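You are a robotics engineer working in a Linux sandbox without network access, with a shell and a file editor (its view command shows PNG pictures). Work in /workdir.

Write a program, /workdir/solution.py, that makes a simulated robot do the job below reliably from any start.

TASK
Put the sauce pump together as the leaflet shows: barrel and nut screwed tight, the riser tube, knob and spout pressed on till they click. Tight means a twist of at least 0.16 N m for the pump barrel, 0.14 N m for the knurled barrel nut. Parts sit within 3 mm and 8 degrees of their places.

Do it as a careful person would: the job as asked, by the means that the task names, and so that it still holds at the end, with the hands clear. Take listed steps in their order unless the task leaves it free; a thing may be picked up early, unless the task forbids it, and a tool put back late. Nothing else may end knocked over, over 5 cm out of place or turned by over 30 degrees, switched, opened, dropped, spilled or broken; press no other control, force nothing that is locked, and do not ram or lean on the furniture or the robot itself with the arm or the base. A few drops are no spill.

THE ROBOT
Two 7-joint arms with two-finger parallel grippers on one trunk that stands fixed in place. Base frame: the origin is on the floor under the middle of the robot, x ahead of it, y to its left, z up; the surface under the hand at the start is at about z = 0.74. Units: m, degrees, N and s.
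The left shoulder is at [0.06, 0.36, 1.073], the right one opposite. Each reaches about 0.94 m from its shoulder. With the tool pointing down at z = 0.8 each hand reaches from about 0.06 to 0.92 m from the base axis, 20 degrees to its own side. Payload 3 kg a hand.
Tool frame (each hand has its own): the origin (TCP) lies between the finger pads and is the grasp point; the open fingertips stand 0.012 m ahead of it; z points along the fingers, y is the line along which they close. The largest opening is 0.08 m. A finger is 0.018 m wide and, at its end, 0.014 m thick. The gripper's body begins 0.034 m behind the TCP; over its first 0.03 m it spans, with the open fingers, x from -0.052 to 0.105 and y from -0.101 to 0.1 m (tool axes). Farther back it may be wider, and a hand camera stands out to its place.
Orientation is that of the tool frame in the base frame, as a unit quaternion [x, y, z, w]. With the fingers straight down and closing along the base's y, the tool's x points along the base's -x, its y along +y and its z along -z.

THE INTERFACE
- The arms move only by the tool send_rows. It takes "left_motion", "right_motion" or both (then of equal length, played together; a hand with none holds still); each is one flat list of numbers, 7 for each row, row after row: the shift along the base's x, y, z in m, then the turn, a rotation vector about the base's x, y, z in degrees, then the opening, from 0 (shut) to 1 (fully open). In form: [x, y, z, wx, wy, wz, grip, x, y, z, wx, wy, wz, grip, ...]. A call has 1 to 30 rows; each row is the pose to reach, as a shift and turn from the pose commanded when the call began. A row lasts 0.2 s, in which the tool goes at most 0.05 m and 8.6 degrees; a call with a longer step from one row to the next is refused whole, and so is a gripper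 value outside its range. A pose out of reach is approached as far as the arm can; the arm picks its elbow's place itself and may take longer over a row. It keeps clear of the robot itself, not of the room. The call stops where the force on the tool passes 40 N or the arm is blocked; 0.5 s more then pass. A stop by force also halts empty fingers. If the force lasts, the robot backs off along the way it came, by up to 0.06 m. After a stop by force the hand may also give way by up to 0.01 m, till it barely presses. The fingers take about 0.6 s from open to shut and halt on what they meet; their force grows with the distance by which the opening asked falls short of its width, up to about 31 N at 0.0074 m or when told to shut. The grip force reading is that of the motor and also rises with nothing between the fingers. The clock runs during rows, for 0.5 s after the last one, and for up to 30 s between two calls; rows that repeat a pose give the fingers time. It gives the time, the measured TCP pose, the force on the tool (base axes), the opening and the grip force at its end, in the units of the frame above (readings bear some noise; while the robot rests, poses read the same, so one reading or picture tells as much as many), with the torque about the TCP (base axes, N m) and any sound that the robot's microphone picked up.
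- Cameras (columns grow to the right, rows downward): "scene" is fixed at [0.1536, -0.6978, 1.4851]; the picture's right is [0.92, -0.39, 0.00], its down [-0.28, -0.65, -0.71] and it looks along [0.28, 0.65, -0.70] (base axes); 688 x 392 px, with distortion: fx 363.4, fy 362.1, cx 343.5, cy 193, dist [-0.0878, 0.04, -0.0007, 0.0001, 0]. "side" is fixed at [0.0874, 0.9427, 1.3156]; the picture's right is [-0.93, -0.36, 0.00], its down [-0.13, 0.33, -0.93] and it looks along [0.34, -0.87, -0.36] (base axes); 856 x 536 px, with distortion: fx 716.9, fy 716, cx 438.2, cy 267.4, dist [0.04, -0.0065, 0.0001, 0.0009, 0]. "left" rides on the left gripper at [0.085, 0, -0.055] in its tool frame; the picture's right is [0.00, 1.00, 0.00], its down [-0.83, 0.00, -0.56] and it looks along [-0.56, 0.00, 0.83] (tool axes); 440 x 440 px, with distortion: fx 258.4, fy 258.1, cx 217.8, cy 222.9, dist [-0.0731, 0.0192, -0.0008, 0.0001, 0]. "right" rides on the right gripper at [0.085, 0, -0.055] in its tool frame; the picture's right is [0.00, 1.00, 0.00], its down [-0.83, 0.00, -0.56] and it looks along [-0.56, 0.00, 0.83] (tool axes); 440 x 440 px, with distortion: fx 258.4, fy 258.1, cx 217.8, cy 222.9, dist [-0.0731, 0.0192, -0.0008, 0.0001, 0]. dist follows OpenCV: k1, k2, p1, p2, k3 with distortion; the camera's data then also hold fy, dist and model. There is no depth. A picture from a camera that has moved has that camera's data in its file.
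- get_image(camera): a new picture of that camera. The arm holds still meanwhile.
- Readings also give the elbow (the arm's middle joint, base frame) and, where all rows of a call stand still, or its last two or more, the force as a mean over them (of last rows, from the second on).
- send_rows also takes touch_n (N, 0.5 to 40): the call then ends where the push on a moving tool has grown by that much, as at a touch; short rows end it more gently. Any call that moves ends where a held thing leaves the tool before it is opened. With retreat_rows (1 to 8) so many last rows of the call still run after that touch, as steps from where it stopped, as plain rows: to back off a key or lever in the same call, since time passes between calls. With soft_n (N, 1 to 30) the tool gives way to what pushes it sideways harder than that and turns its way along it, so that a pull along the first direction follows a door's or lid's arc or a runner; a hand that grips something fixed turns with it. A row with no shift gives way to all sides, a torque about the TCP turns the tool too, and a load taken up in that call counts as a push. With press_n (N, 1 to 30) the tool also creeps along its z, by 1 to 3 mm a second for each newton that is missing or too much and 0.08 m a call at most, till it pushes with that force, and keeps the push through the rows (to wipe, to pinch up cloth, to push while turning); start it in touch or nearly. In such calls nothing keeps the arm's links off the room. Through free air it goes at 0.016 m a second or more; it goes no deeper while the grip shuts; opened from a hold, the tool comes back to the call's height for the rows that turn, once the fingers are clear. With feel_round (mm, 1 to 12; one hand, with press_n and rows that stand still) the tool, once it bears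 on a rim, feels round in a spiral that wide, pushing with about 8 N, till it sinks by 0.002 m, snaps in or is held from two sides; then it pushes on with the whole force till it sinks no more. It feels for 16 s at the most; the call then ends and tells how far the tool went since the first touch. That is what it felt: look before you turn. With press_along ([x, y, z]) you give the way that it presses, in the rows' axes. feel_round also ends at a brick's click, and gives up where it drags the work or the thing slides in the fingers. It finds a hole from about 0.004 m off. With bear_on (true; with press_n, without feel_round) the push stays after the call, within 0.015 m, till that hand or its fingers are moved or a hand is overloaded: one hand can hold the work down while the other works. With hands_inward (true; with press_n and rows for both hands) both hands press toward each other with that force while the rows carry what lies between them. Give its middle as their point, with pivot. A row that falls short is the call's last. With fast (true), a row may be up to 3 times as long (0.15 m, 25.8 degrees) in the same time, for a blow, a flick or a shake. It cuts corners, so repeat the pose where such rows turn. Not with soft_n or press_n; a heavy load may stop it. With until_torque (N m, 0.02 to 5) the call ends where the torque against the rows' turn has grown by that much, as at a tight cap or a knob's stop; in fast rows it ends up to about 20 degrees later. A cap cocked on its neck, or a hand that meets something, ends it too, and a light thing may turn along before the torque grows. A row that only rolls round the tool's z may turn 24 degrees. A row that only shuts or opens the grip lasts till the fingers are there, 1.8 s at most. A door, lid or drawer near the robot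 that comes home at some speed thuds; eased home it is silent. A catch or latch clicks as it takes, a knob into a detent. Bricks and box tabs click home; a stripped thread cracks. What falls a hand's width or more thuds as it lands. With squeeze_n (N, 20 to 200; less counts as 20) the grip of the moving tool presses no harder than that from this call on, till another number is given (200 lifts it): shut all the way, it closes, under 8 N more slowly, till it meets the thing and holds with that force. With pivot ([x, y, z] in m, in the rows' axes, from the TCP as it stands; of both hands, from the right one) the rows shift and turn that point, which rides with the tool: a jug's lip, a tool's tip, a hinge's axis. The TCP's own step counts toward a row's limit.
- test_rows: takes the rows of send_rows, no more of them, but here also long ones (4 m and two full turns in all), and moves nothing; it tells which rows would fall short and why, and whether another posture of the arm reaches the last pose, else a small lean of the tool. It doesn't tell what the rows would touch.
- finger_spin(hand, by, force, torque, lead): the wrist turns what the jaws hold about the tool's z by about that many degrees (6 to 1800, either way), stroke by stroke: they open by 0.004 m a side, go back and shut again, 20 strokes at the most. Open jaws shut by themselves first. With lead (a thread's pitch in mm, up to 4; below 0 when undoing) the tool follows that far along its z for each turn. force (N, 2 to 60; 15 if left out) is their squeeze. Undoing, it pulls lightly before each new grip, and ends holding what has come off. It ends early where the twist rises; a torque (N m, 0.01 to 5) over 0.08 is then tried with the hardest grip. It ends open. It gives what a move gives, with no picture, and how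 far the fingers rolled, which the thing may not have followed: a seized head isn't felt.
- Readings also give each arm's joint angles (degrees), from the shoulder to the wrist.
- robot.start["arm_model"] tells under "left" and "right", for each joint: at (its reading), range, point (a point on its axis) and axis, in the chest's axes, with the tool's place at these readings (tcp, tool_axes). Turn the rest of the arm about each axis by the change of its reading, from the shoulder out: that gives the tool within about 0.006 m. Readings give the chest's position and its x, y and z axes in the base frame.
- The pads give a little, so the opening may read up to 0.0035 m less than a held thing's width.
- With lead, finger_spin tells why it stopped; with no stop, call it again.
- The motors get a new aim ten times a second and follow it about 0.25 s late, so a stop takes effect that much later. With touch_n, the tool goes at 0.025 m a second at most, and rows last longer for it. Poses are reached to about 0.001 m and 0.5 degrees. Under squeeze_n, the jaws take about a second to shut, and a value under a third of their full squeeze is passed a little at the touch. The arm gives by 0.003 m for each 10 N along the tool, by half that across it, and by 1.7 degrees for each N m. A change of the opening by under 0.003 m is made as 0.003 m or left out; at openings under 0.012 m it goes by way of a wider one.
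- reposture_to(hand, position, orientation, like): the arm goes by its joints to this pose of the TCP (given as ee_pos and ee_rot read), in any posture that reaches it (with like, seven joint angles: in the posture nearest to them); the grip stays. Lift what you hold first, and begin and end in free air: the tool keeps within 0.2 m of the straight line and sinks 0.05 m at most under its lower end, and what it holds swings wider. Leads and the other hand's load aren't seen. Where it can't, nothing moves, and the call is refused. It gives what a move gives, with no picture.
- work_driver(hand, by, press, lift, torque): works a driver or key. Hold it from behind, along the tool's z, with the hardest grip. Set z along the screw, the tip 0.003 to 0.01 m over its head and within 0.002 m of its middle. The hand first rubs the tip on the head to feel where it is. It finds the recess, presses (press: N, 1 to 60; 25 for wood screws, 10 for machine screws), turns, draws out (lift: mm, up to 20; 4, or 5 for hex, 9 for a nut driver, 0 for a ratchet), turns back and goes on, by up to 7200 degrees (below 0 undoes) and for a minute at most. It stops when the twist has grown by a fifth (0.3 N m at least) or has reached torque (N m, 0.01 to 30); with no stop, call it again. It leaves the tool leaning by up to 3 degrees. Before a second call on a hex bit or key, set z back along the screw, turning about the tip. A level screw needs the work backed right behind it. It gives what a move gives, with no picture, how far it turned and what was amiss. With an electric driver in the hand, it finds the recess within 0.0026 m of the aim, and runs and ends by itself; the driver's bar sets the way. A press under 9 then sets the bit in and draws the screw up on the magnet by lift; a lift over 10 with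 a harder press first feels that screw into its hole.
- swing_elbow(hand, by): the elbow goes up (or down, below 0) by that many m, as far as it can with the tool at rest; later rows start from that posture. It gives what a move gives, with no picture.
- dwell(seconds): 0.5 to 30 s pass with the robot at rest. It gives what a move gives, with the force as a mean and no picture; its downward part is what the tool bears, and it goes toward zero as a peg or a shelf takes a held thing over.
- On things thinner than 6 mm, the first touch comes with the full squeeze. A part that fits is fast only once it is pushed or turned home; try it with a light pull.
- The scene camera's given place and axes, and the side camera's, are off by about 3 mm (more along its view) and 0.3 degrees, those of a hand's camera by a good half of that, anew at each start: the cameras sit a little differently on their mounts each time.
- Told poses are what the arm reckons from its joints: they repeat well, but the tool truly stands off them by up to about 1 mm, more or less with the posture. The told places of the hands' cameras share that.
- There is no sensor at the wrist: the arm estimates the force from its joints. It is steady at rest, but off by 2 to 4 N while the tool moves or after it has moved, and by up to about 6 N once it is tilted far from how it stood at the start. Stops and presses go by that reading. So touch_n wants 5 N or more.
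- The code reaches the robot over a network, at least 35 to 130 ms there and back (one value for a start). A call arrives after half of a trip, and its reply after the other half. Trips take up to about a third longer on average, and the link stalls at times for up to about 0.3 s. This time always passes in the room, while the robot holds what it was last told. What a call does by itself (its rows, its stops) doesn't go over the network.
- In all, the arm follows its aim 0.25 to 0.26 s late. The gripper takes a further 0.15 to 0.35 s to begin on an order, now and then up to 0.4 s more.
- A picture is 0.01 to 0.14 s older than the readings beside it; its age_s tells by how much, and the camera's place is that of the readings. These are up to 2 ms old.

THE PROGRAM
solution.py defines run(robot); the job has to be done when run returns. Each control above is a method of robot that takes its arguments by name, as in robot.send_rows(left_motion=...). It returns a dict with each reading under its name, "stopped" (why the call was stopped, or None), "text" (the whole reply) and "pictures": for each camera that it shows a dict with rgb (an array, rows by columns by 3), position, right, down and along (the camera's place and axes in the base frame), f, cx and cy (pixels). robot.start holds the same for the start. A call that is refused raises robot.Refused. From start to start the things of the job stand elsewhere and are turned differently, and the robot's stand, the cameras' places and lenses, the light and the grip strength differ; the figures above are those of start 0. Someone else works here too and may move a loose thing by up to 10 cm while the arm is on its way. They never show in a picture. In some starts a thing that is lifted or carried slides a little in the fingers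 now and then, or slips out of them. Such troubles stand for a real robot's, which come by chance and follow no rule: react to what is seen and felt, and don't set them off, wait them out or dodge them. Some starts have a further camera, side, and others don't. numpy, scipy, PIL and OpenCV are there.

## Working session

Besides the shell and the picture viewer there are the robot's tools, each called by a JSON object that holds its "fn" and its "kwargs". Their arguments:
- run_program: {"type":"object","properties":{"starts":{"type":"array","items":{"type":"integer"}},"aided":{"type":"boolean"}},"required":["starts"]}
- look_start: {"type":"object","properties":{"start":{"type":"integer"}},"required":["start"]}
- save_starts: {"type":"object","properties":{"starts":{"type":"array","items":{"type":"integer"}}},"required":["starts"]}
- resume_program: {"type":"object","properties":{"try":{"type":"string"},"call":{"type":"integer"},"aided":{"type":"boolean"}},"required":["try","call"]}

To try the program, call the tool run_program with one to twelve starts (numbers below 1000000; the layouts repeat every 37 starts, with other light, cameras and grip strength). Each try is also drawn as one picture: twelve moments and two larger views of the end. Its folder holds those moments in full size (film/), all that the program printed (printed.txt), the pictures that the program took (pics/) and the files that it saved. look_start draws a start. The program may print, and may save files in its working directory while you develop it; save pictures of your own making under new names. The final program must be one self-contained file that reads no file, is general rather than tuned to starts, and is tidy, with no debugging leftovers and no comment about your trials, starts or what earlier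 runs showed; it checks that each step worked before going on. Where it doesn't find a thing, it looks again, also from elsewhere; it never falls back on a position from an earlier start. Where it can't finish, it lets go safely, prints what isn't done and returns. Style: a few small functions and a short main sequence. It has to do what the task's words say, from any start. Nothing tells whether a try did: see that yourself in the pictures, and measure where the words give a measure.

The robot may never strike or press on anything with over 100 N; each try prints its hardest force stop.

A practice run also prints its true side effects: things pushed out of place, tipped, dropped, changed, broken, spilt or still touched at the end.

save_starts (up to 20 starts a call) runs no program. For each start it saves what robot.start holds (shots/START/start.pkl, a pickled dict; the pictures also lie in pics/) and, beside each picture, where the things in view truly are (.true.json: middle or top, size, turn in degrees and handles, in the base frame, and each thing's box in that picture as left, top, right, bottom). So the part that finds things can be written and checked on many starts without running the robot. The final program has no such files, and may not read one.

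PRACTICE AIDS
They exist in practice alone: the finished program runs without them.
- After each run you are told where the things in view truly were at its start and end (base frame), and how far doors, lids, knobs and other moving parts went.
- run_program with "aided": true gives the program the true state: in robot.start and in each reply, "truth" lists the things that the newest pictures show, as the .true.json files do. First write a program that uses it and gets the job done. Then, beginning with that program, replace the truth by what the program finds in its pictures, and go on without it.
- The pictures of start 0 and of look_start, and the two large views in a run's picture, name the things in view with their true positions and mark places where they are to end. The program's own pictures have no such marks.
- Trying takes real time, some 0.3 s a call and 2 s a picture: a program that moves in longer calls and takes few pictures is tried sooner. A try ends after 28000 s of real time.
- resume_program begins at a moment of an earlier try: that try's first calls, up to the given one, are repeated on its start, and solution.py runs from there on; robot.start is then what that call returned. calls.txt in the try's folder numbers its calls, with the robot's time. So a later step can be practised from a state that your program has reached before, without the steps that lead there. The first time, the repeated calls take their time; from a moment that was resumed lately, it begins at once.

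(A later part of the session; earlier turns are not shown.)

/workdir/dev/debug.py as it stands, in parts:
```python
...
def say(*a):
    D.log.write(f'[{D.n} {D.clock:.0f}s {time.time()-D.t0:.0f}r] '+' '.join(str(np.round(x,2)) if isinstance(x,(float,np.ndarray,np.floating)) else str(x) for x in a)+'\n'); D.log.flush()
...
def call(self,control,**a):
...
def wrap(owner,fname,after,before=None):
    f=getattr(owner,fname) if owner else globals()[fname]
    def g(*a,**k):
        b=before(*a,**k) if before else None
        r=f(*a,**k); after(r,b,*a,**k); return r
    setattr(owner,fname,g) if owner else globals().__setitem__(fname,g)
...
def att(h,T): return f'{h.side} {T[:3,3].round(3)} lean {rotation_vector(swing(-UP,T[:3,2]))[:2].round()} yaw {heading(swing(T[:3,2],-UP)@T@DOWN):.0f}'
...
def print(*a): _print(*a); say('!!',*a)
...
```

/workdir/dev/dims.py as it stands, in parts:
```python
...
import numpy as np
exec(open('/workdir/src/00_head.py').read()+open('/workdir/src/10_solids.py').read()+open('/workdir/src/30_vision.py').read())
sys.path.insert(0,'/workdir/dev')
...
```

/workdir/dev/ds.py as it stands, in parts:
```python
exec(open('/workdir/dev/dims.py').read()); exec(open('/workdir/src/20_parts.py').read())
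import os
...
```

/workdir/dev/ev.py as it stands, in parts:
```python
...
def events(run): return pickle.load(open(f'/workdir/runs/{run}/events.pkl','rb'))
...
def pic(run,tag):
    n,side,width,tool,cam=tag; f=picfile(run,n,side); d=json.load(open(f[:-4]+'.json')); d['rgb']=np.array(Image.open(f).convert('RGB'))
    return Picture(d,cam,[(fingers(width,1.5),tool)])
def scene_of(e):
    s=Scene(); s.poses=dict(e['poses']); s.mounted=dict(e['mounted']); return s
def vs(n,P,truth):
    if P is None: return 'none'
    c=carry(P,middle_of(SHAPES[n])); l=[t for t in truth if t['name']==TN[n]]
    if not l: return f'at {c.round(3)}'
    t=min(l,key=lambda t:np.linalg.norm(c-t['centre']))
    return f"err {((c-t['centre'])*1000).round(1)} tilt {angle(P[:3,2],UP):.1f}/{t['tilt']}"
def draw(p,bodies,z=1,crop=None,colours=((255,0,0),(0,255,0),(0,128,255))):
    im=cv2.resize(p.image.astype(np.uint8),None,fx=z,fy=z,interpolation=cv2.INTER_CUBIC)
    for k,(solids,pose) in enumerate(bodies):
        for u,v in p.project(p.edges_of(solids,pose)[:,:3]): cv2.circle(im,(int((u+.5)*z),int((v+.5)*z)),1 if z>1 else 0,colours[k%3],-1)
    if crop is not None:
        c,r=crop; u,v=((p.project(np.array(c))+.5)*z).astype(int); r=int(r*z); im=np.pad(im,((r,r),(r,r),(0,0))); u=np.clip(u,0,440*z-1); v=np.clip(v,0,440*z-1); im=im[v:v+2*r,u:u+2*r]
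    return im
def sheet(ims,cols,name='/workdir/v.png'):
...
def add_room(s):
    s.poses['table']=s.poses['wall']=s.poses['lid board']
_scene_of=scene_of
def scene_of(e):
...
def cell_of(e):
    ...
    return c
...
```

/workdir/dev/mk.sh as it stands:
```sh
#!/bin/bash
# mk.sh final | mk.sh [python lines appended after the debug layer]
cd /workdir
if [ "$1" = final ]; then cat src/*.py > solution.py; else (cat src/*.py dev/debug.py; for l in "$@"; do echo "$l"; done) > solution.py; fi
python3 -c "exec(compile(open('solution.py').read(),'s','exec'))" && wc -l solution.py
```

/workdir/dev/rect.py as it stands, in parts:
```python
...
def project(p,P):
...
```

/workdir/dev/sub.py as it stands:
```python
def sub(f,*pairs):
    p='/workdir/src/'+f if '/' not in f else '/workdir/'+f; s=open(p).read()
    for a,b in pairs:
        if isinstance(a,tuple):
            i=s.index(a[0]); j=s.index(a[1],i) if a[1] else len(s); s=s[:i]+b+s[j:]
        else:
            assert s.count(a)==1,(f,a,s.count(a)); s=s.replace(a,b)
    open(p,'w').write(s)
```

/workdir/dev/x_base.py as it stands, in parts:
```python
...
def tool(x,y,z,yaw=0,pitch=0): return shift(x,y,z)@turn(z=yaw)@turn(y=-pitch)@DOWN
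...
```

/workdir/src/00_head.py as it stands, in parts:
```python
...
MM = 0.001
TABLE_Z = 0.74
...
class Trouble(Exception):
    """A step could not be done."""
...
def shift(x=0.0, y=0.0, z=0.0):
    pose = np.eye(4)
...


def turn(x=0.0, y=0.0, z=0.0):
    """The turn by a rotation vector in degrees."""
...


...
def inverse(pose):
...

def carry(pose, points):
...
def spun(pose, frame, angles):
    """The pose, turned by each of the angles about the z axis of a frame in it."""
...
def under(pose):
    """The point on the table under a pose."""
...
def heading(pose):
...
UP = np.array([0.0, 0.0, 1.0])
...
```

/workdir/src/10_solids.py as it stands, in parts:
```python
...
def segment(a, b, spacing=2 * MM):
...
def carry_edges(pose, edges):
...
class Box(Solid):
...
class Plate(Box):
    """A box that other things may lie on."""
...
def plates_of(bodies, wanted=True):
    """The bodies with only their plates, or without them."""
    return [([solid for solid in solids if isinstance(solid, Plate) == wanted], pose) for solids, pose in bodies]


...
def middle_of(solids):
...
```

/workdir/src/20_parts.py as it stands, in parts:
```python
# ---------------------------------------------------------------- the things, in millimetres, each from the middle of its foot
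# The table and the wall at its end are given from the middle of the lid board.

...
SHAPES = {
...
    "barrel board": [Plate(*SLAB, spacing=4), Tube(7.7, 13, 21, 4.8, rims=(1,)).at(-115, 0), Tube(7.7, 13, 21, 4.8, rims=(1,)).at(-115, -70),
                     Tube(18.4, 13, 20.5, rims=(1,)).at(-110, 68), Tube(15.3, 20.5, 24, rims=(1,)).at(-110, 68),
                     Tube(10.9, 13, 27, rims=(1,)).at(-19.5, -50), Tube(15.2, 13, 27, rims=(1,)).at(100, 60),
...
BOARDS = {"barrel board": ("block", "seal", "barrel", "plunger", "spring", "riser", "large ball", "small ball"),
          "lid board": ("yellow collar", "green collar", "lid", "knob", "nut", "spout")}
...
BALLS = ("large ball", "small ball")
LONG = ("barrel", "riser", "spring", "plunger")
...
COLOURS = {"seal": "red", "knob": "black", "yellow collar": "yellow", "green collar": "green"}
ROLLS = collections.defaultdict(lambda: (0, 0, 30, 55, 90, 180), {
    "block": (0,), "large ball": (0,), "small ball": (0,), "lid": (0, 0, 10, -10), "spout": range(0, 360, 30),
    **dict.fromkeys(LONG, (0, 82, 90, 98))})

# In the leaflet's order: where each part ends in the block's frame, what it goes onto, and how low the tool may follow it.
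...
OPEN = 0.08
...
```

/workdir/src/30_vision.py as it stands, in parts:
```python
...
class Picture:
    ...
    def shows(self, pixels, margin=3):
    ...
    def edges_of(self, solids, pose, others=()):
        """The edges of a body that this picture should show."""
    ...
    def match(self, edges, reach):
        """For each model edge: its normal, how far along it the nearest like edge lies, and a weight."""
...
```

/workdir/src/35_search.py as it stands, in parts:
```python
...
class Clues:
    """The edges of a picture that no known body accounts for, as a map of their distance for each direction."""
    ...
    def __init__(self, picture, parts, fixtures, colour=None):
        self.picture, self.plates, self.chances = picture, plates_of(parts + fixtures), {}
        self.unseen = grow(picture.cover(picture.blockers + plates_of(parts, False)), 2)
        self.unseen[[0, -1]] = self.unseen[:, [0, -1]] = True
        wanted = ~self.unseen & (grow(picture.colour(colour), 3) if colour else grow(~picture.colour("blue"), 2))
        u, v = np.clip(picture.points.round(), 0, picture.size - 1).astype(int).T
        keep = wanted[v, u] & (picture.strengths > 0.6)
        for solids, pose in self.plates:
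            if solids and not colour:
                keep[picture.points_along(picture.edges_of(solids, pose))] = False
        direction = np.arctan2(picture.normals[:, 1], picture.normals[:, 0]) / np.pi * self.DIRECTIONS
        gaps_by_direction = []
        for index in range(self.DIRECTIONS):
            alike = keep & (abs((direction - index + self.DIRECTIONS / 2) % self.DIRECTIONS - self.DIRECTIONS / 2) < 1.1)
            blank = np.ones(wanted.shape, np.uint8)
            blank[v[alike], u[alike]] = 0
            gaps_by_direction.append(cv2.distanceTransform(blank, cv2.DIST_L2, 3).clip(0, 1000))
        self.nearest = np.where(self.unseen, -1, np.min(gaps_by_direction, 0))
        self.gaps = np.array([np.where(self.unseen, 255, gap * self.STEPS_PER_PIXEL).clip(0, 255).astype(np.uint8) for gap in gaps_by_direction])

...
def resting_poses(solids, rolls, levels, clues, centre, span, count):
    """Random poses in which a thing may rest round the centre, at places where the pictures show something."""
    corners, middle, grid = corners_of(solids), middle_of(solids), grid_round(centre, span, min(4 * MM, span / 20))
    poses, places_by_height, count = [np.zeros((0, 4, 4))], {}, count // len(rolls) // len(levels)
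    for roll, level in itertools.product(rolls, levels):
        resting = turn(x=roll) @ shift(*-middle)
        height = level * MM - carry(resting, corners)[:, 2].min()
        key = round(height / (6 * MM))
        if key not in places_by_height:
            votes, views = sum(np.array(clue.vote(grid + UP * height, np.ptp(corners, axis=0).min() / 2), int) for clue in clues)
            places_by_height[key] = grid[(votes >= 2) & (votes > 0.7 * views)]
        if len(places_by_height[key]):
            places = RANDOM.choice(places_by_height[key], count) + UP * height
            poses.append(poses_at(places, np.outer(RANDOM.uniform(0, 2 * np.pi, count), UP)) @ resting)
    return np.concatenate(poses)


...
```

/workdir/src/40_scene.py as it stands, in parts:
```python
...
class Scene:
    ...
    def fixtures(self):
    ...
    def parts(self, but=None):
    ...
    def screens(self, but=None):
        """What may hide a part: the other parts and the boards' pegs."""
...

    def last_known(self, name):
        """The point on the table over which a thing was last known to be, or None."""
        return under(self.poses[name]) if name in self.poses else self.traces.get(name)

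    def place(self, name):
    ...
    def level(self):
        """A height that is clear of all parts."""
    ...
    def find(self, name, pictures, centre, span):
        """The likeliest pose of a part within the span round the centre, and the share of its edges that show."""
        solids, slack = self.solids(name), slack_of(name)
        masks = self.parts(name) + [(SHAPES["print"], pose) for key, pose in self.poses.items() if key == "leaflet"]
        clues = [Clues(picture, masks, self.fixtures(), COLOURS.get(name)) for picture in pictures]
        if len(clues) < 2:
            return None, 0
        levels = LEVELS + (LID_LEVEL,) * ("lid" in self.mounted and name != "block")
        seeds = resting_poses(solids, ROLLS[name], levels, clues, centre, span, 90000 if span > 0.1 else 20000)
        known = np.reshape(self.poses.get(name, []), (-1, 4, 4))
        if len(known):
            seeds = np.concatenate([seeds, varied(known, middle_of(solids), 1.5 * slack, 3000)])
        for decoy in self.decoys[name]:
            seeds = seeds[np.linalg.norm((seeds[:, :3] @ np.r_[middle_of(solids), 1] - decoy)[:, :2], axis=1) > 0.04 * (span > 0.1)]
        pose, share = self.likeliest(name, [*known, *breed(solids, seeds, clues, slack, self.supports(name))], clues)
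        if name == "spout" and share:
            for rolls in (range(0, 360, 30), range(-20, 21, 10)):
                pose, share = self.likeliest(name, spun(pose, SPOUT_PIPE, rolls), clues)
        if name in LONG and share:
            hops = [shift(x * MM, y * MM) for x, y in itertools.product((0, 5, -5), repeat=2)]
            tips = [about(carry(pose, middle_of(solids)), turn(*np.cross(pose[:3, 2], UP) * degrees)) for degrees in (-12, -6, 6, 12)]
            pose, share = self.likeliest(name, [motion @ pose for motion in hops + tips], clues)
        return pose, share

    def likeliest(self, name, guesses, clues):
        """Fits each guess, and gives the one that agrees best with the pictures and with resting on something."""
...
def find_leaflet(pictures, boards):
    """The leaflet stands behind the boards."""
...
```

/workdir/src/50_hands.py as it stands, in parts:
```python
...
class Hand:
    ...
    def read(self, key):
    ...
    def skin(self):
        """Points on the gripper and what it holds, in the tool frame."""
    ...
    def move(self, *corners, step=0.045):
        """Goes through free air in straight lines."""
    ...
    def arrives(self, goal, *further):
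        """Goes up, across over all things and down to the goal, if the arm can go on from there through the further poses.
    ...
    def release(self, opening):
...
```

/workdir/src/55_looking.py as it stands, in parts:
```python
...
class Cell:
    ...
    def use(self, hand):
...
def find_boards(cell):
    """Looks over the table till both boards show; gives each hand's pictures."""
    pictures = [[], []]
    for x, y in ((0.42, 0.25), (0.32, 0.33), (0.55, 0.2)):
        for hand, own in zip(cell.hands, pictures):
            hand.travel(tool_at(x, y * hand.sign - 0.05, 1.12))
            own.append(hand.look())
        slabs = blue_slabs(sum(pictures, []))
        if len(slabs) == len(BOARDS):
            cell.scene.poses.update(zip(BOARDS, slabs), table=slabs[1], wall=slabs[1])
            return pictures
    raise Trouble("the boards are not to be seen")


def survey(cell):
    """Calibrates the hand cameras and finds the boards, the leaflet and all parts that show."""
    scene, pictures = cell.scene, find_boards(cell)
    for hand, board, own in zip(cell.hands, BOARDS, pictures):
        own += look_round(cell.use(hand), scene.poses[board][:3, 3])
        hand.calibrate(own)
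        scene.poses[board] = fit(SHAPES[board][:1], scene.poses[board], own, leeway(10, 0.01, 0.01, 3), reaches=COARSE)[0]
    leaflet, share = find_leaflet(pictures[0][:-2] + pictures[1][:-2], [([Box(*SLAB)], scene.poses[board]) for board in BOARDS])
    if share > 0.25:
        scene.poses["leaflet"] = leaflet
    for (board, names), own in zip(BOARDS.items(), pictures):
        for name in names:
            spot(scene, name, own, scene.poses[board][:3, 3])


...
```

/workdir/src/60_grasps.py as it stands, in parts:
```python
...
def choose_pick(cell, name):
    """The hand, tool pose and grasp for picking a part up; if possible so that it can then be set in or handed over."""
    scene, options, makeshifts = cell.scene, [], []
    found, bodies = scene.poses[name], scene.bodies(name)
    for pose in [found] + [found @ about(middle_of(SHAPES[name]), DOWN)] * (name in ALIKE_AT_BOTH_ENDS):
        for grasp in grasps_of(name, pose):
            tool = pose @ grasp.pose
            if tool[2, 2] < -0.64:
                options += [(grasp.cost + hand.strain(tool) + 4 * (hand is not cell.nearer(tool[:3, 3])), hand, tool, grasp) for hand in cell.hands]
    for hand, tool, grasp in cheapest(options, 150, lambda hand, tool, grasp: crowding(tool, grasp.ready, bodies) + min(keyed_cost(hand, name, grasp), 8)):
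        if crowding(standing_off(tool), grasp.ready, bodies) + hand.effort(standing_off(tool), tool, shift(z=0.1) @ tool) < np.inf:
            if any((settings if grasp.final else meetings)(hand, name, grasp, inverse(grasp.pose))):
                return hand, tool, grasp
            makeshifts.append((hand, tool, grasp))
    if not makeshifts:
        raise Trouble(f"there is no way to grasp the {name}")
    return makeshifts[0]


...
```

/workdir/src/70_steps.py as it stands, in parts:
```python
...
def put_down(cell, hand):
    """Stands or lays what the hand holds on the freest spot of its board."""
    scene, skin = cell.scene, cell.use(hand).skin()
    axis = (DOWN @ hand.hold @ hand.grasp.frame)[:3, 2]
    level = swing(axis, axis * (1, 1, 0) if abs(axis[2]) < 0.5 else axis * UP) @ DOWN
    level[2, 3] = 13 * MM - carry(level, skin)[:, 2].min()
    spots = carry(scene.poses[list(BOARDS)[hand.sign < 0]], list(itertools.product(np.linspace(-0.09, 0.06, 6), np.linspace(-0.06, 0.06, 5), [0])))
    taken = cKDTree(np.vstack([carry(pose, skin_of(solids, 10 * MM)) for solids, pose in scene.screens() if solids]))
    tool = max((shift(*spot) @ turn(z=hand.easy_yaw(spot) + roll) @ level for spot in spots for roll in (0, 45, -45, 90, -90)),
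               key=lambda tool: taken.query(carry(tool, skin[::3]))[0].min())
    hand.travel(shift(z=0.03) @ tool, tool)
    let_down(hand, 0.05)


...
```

```bash
cd /workdir && cat > dev/t2.py <<'E'
exec(open('/workdir/dev/sub.py').read())
sub('20_parts.py',
 ('''ROLLS = collections.defaultdict(lambda: (0, 0, 30, 55, 90, 180), {
    "block": (0,), "large ball": (0,), "small ball": (0,), "lid": (0, 0, 10, -10), "spout": range(0, 360, 30),
    **dict.fromkeys(LONG, (0, 82, 90, 98))})
''','''# How a thing may lie: its turn about x, or about x and y.
ROLLS = collections.defaultdict(lambda: (0, 0, 30, 55, 90, 180), {
    **dict.fromkeys(("block", *BALLS), (0,)), **dict.fromkeys(LONG, (0, 82, 90, 98)), "spout": range(0, 360, 30),
    "lid": (0, 0, 0, 12, -12, 33, -33, (0, 30), (0, -30), (0, 65), (0, -65))})
'''))
sub('35_search.py',('resting = turn(x=roll) @','resting = turn(*np.ravel(roll)) @'))
sub('40_scene.py',
 ('''        if name in LONG and share:
''','''        if name == "lid" and share:
            pose, share = self.likeliest(name, spun(pose, shift(*middle_of(solids)), (0, 180)), clues)
        if name in LONG and share:
'''))
sub('60_grasps.py',('if tool[2, 2] < -0.64:','if tool[2, 2] < -0.3:'))
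E
python3 dev/t2.py && python3 dev/refind.py "e['name']=='lid' and (e['span']>0.1 and e['n']<310)" 046_start132 046_start133 046_start141 043_start138 043_start139 043_start14{0,1,2,3,4,5,6,7}; cat dev/plan.py
```

```text
046_start132 253 lid 0.33 old 277.7/0.23 new 226.7/0.43 4.9s
046_start132 287 lid 0.33 old 309.8/0.13 new 256.7/0.32 5.5s
046_start132 295 lid 0.13 old 32.7/0.22 new 8.0/0.39 5.0s
046_start132 308 lid 0.33 old 15.2/0.23 new 2.2/0.60 5.3s
046_start133 273 lid 0.33 old 413.3/0.24 new 1.7/0.60 5.5s
046_start133 304 lid 0.33 old 471.2/0.15 new 410.7/0.39 5.5s
046_start141 305 lid 0.33 old 35.4/0.23 new 274.4/0.57 5.1s
20 median err 2.5 time 6.4
exec(open('/workdir/dev/ev.py').read())
import time
VERB=sys.argv[1]=='m'
Hand.check_grip=lambda h,s:None
def dry(run,verbose):
    f=sorted(glob.glob(f'/workdir/runs/{run}/state_*.pkl'),key=lambda f:int(f.split('_')[-1][:-4]))[0]
    c=cell_of(pickle.load(open(f,'rb'))); s=c.scene; R=c.link.robot; out=[]
    for e in events(run):
        if e['kind']=='find' and e['span']<0.1 and e['result'][1]>0.36 and e['name'] not in ('barrel',) and apart(e['result'][0],s.poses.get(e['name'],np.eye(4)))<0.02: s.poses[e['name']]=e['result'][0]
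    for n in PLACES:
        t=time.time(); R.log=[]; msg=''
        try:
            if n not in s.poses: raise Trouble('not found')
            h,tool,g=choose_pick(c,n); h.opening=g.ready; c.use(h).travel(standing_off(tool),tool); h.move(tool)
            h.part,h.grasp,h.hold,h.opening=n,g,inverse(g.pose),g.shut; del s.poses[n]; h.move(shift(z=0.05)@h.aim); msg+='' if VERB and n in SCREWED else f'{att(h,tool)} c{g.cost:.1f} w{g.width*1000:.0f}'
            if not g.final:
                k=h.other; g=meet(c,h); T=h.aim@h.hold@g.pose; k.opening=g.ready; k.travel(standing_off(T,0.1),T); k.move(T); msg+=f' meet {att(h,h.aim)} {att(k,T)}'
                k.part,k.grasp,k.hold=n,g,inverse(g.pose); h.part=None; h.move(standing_off(h.aim,0.08)); h=c.use(k)
            for _,tool,spin in settings(h,n,h.grasp,h.hold):
                if h.arrives(hovering(s,n,tool,h.hold),tool): break
            else: raise Trouble('cannot set')
            h.move(tool); h.part=None; s.poses[n]=s.place(n); h.move(shift(z=0.03)@h.aim)
            if n in SCREWED:
                h,st=choose_stroke(c,n,(HANDLES[n][0].width+13)*MM); c.use(h).travel(*strokes_ahead(st)); h.move(st[0]); msg+=f' stroke {att(h,st[0])} {len(st)} {h.joints.round()}'
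                for _ in range(3): h.follow(st[1:-2]); h.follow(st[-3::-1])
                msg+=f' {h.joints.round()}'; h.move(standing_off(h.aim))
        except Trouble as tr: msg+=f' !!!! {tr}'
        for h in c.hands: h.part=None
        s.mounted[n]=inverse(s.poses['block'])@s.place(n); s.poses.pop(n,None)
        awk=[l for l in R.log if l[0]=='awkward']
        if verbose or '!!!!' in msg or awk or n in ('barrel','nut') and VERB: out.append(f'  {n} {msg} repo {len(R.log)-len(awk)} {time.time()-t:.1f}s {[(a[1][0],a[2].astype(int).tolist(),a[3]) for a in awk[:1]]}')
    return f'{run} t={R.t:.0f}\n'+'\n'.join(out)
if __name__=='__main__':
    import multiprocessing as mp
    v=sys.argv[1]=='v'; runs=sys.argv[2:]
    with mp.Pool(2) as P:
        for o in P.starmap(dry,[(r,v) for r in runs]): print(o)
```

```bash
cd /workdir && cat > dev/t3.py <<'E'
exec(open('/workdir/dev/ev.py').read())
ims=[]
for st,n in ((132,253),(141,305),(133,304)):
    run=f'046_start{st}'; e=[e for e in events(run) if e['kind']=='find' and e['name']=='lid' and e['n']==n][0]
    s=scene_of(e); pics=[pic(run,t) for t in e['pics']]
    P,sh=s.find('lid',pics,e['centre'],e['span']); print(sh,vs('lid',P,e['truth']),[len(p.edges_of(SHAPES['lid'],P,s.screens('lid'))) for p in pics])
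    ims+=[draw(p,[(SHAPES['lid'],P)],1) for p in pics[:4]]
sheet(ims,4)
E
python3 dev/t3.py
```

```text
0.42584353489448923 err [-191.8   23.9  -21.1] tilt 70.2/33 [254, 842, 691, 461]
0.5701159738351486 err [-193.6  192.8  -17.7] tilt 69.3/34 [0, 756, 840, 415]
0.39239610467366576 err [-293.3 -284.8  -13.5] tilt 69.8/70 [680, 816, 728, 789]
```

View /workdir/v.png

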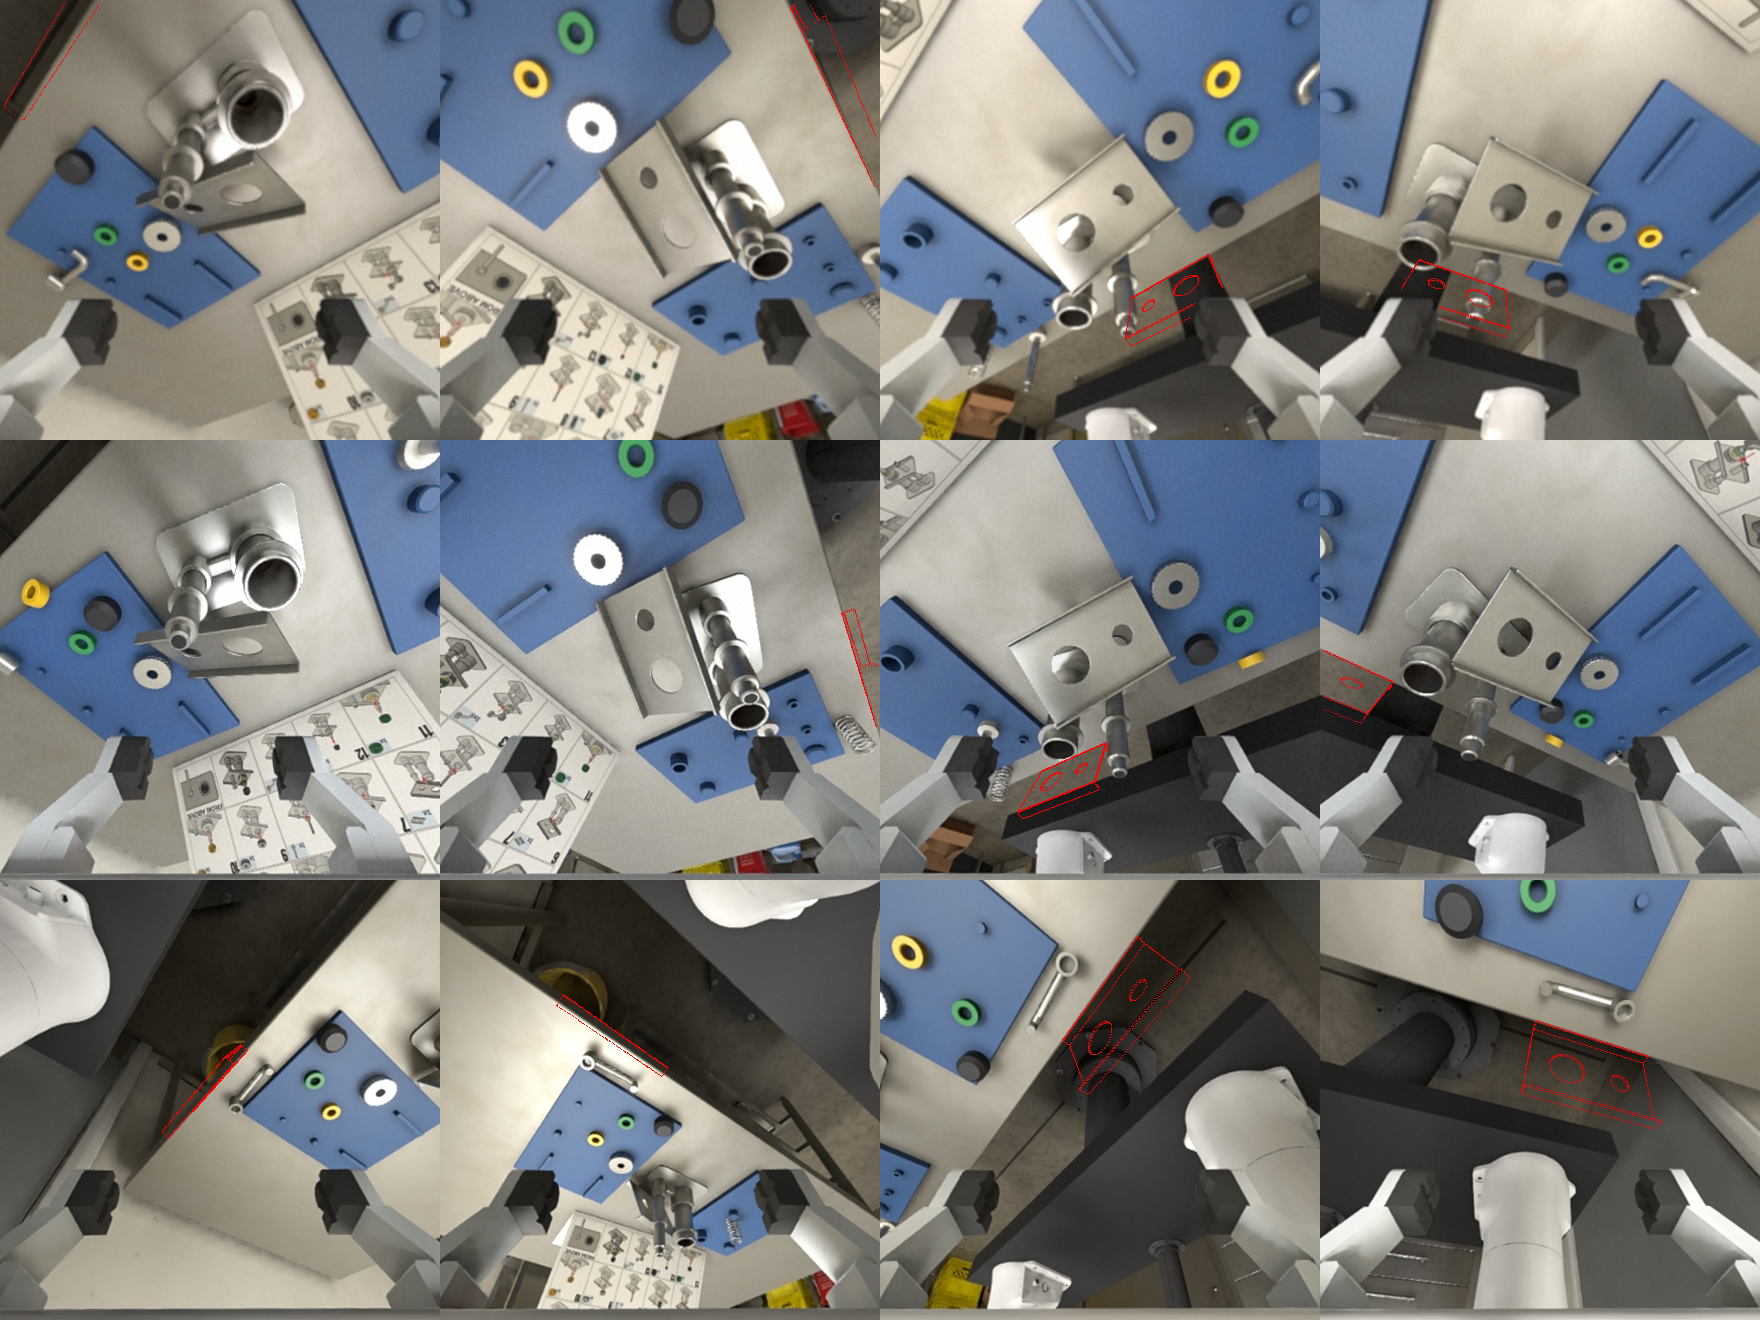

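```bash
cd /workdir && cat > dev/t3.py <<'E'
exec(open('/workdir/dev/ev.py').read())
ims=[]
for run in [f'043_start{s}' for s in range(138,148)]+['046_start132','046_start133','046_start136']:
    ev=[e for e in events(run) if e['kind']=='find' and e['n']<30]; e=ev[-1]; s=scene_of(e)
    pics=[pic(run,t) for t in ev[0]['pics']+e['pics']]
    out=[]
    for b in BOARDS:
        B=s.poses[b]; best=[]
        for x in range(-260,-160,2):
          for yaw in (-4,-3,-2,-1,0,1,2,3,4):
            E=carry_edges(B@turn(z=yaw),segment((x*MM,-0.5,0),(x*MM,0.5,0),0.01)); sc=0;n=0
            for p in pics:
                k=p.shows(p.project(E[:,:3]))&(carry(inverse(p.pose),E[:,:3])[:,2]>0.05)
                if k.any(): w=p.match(E[k],1.0)[2]; sc+=w.sum(); n+=k.sum()
            best.append((round(sc/n,2),x,yaw))
        out.append((sorted(best)[::-1][:3],B[:2,3].round(3),round(heading(B),1)))
    print(run,*[(tuple(map(float,o[0][0])),o[1],float(o[2])) for o in out])
E
python3 dev/t3.py
```

```text
043_start138 ((0.54, -216.0, 0.0), array([0.505, 0.216]), -0.4) ((0.52, -228.0, 0.0), array([ 0.516, -0.238]), -0.2)
043_start139 ((0.65, -218.0, 0.0), array([0.555, 0.265]), -0.1) ((0.59, -218.0, 0.0), array([ 0.556, -0.175]), -0.1)
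043_start140 ((0.8, -218.0, 0.0), array([0.505, 0.165]), -0.1) ((0.75, -218.0, 0.0), array([ 0.505, -0.275]), -0.1)
043_start141 ((0.63, -218.0, 0.0), array([0.555, 0.215]), -0.0) ((0.58, -206.0, 4.0), array([ 0.548, -0.239]), -3.2)
043_start142 ((0.56, -216.0, 0.0), array([0.555, 0.065]), -0.0) ((0.57, -220.0, 1.0), array([ 0.559, -0.381]), -1.0)
043_start143 ((0.74, -218.0, 0.0), array([0.555, 0.165]), 0.1) ((0.81, -218.0, 0.0), array([ 0.555, -0.276]), -0.2)
043_start144 ((0.54, -218.0, 0.0), array([0.555, 0.165]), 0.1) ((0.61, -210.0, 1.0), array([ 0.551, -0.282]), -0.1)
043_start145 ((0.68, -220.0, 0.0), array([0.656, 0.265]), -0.2) ((0.71, -220.0, 0.0), array([ 0.656, -0.176]), -0.2)
043_start146 ((0.78, -218.0, 0.0), array([0.655, 0.165]), -0.1) ((0.79, -220.0, 0.0), array([ 0.657, -0.275]), -0.1)
043_start147 ((0.62, -218.0, 0.0), array([0.705, 0.266]), -0.1) ((0.63, -212.0, 0.0), array([ 0.701, -0.173]), 0.2)
046_start132 ((0.57, -218.0, 0.0), array([0.655, 0.165]), -0.4) ((0.62, -218.0, 0.0), array([ 0.652, -0.278]), -0.2)
046_start133 ((0.69, -218.0, 0.0), array([0.554, 0.165]), 0.1) ((0.65, -216.0, 0.0), array([ 0.555, -0.274]), 0.3)
046_start136 ((0.6, -218.0, 0.0), array([0.505, 0.214]), -0.3) ((0.71, -222.0, 0.0), array([ 0.509, -0.239]), -0.0)
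```

```bash
cd /workdir && cat > dev/t2.py <<'E'
exec(open('/workdir/dev/sub.py').read())
sub('20_parts.py',
 ('# The table and the wall at its end are given from the middle of the lid board.','# The table, the wall at its end and the void before it are given from the middle of the barrel board.'),
 ('''    "table": [Plate((-225, -430, -100), (600, 1200, 0), drawn=False)],
    "wall": [Plate((-1000, -1430, 0), (1000, -430, 1000), drawn=False)],
''','''    "table": [Plate((-220, -870, -100), (600, 760, 0), drawn=False)],
    "wall": [Plate((-1000, -1870, 0), (1000, -870, 1000), drawn=False)],
    "void": [Box((-800, -870, -1), (-208, 760, 0), drawn=False)],
'''))
sub('40_scene.py',
 ('''        masks = self.parts(name) + [(SHAPES["print"], pose) for key, pose in self.poses.items() if key == "leaflet"]
''','''        masks = self.parts(name) + [(SHAPES[mask], self.poses[key]) for mask, key in (("print", "leaflet"), ("void", "table")) if key in self.poses]
'''))
sub('55_looking.py',('table=slabs[1], wall=slabs[1])','table=slabs[0], wall=slabs[0])'),
 ('''    leaflet, share = find_leaflet(''','''    scene.poses["table"] = scene.poses["barrel board"]
    leaflet, share = find_leaflet('''))
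sub('dev/ev.py',("s.poses['lid board']\n_scene_of","s.poses['barrel board']\n_scene_of"))
E
python3 dev/t2.py && python3 dev/refind.py "e['name'] in ('lid','knob') and (e['span']>0.1 and 30<e['n']<460)" 046_start132 046_start133 046_start141 043_start147;  python3 dev/refind.py "e['name'] in ('plunger','spring','spout','yellow collar','green collar') and e['n']<30" 043_start138 043_start139 043_start14{0,1,2,3,4,5,6,7} 046_start132 046_start133 046_start136 042_start137
```

```text
046_start132 253 lid 0.33 old 277.7/0.23 new 2.1/0.36 5.2s
046_start132 287 lid 0.33 old 309.8/0.13 new 58.0/0.48 5.1s
046_start132 295 lid 0.13 old 32.7/0.22 new 6.4/0.41 4.6s
046_start132 308 lid 0.33 old 15.2/0.23 new 2.2/0.60 5.2s
046_start133 273 lid 0.33 old 413.3/0.24 new 1.4/0.59 5.5s
046_start133 304 lid 0.33 old 471.2/0.15 new 206.7/0.52 4.7s
046_start133 312 lid 0.13 old 120.8/0.22 new 5.1/0.47 4.6s
046_start133 330 lid 0.33 old 399.1/0.25 new 15.5/0.40 5.9s
046_start133 345 lid 0.13 old 133.7/0.18 new 3.4/0.54 5.3s
046_start133 353 lid 0.33 old 385.3/0.24 new 2.3/0.59 6.1s
046_start133 368 lid 0.33 old 513.4/0.24 new 0.8/0.52 5.6s
046_start133 383 lid 0.33 old 499.5/0.35 new 2.5/0.62 6.3s
046_start133 395 lid 0.33 old 650.5/0.26 new 679.3/0.42 5.1s
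046_start133 411 lid 0.33 old 517.5/0.16 new 603.2/0.26 5.1s
046_start133 420 lid 0.33 old 409.0/0.21 new 0.2/0.51 6.1s
046_start133 436 lid 0.33 old 646.0/0.31 new 713.4/0.52 5.1s
046_start133 449 lid 0.33 old 646.8/0.55 new 646.6/0.50 4.7s
046_start141 305 lid 0.33 old 35.4/0.23 new 10.1/0.28 5.7s
043_start147 452 knob 0.33 old 271.3/0.41 new 176.8/0.40 4.8s
19 median err 6.4 time 5.3
043_start139 22 spout 0.33 old 11.0/0.36 new 9.4/0.34 5.7s
046_start133 22 spout 0.33 old 5.0/0.49 new 4.2/0.49 4.6s
046_start136 22 plunger 0.33 old 3.0/0.48 new 452.0/0.22 4.0s
046_start136 22 spout 0.33 old 39.3/0.30 new 4.7/0.39 4.9s
70 median err 1.8 time 4.4
```

```bash
cd /workdir && cat > dev/t2.py <<'E'
exec(open('/workdir/dev/sub.py').read())
sub('20_parts.py',(', (0, 30), (0, -30), (0, 65), (0, -65))})',', (0, 33), (0, -33))})'))
sub('60_grasps.py',('if tool[2, 2] < -0.3:','if tool[2, 2] < -0.64:'))
sub('40_scene.py',
 ('''        masks = self.parts(name) + [(SHAPES[mask], self.poses[key]) for mask, key in (("print", "leaflet"), ("void", "table")) if key in self.poses]
        clues = [Clues(picture, masks, self.fixtures(), COLOURS.get(name)) for picture in pictures]
''','''        clues = [Clues(picture, self.parts(name) + self.clutter(name), self.fixtures(), COLOURS.get(name)) for picture in pictures]
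'''),
 ('''    def last_known(self''','''    def clutter(self, name):
        """Where a part is not looked for: in the leaflet's print and, unless it is tall, beyond the table's edge."""
        printed = [(SHAPES["print"], self.poses["leaflet"])] if "leaflet" in self.poses else []
        return printed + [(SHAPES["void"], self.poses["table"])] * (name not in LONG)

    def last_known(self'''))
E
python3 dev/t2.py; cat > dev/t3.py <<'E'
exec(open('/workdir/dev/ev.py').read())
ims=[]
for run,n,name in (('043_start147',452,'knob'),):
    e=[e for e in events(run) if e['kind']=='find' and e['name']==name and e['n']==n][0]
    s=scene_of(e); pics=[pic(run,t) for t in e['pics']]
    for span in (0.13,0.13,0.33,0.33,0.33):
        P,sh=s.find(name,pics,e['centre'],span); print(sh,vs(name,P,e['truth']),[len(p.edges_of(SHAPES[name],P,s.screens(name))) for p in pics])
    ims+=[draw(p,[(SHAPES[name],P)],1) for p in pics[:4]]
sheet(ims,4)
E
python3 dev/t3.py
```

```text
0.3922087101374342 err [-1.   1.  -1.9] tilt 88.7/90 [115, 128, 24, 0]
0.39128768886823434 err [-1.1  1.  -1.9] tilt 88.0/90 [114, 128, 25, 0]
0.391485317245386 err [-1.1  1.  -2. ] tilt 88.1/90 [114, 129, 24, 0]
0.37407003821742846 err [-39.2 148.4  -5.6] tilt 79.9/90 [135, 123, 0, 126]
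0.38839751985988635 err [-1.1  0.9 -2.1] tilt 87.4/90 [112, 129, 26, 0]
```

View /workdir/v.png

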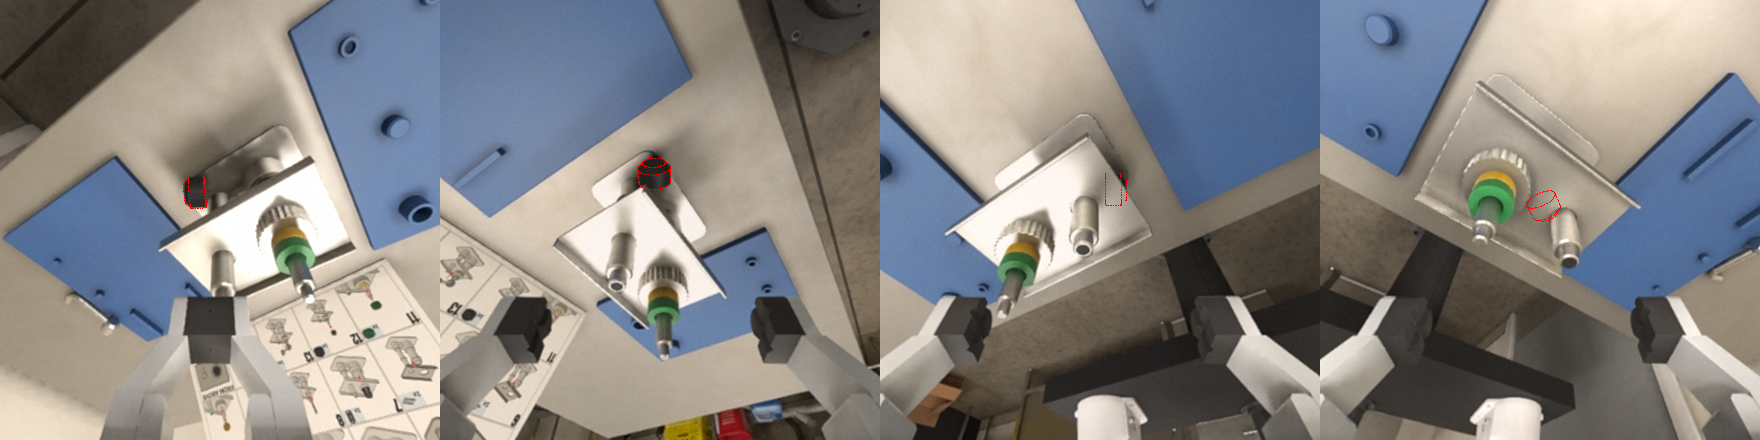

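```bash
cd /workdir && cat > dev/t2.py <<'E'
exec(open('/workdir/dev/sub.py').read())
sub('35_search.py',('''            if solids and not colour:
                keep[''','''            keep['''),
 ('for solids, pose in self.plates:','for solids, pose in self.plates:'))
sub('10_solids.py',
 ('''    return [([solid for solid in solids if isinstance(solid, Plate) == wanted], pose) for solids, pose in bodies]
''','''    return [([solid], pose) for solids, pose in bodies for solid in solids if isinstance(solid, Plate) == wanted]
'''))
sub('70_steps.py',(' for solids, pose in scene.screens() if solids]))',' for solids, pose in scene.screens()]))'))
E
python3 dev/t2.py; cat >> dev/t3.py <<'E'
c=cell_of(e); c.scene.poses['knob']=s.find(name,pics,e['centre'],0.13)[0]
try:
    h,tool,g=choose_pick(c,'knob'); print(att(h,tool),g.final,g.cost)
except Trouble as t: print(t)
E
python3 dev/t3.py; python3 dev/refind.py "e['name'] in COLOURS and e['span']>0.1" 043_start138 043_start139 043_start14{0,1,2,3,4,5,6} 046_start13{5,6,8,9} 042_start116
```

```text
0.3922954483917379 err [-1.   1.  -1.8] tilt 88.6/90 [115, 128, 24, 0]
0.37052795448140496 err [-1.1  0.9 -1.1] tilt 88.1/90 [117, 128, 24, 0]
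0.38034625342608563 err [-1.1  0.9 -1.5] tilt 87.9/90 [114, 129, 24, 0]
0.3900432074604885 err [-1.1  1.  -1.7] tilt 88.3/90 [114, 129, 24, 0]
0.39903311017418985 err [-1.   1.1 -2. ] tilt 89.2/90 [114, 129, 24, 0]
there is no way to grasp the knob
65 median err 1.5 time 3.6
```

```bash
cd /workdir && cat > dev/drop.py <<'E'

# ======== stress test: lets parts fall on their way
DROPS=[]; DROP_P=0.35
def maybe_drop(cell,hand):
    name=hand.part; rng=np.random.default_rng(int(abs(cell.scene.poses['block'][0,3])*1e6)+len(DROPS))
    if name in DROPS: return
    DROPS.append(name)
    if rng.random()>(0.6 if name=='lid' else DROP_P): return
    cell.use(hand); place=cell.scene.place(name)[:3,3]; way=(place-hand.aim[:3,3])*(1,1,0); u=rng.random()*(0.5 if name in('lid',*BALLS) else 1)
    low=(hand.skin()@hand.aim[2,:3]).min(); goal=hand.aim.copy(); rise=max(0,cell.scene.level()-low-hand.aim[2,3])*(name not in BALLS)
    goal[:3,3]+=UP*rise*np.clip((u-0.25)/0.25,0,1)+way*np.clip((u-0.5)/0.5,0,1)*0.6
    if u<0.5: hand.move(goal)
    elif not hand.arrives(goal): return
    say('!! DROP',name,'u',u,'height',round((goal[2,3]+low-TABLE_Z)*1000))
    hand.release(0 if name=='seal' else 0.05 if name=='lid' else min(OPEN,hand.grasp.width+0.014)); hand.link.call('dwell',seconds=1)
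    cell.scene.traces[name]=under(hand.pose); raise Trouble(f'the {name} was let fall')
wrap(None,'pick',lambda r,b,c,n:maybe_drop(c,r))
E
dev/mk.sh "$(cat dev/drop.py)"
```

```text
1940 solution.py
```

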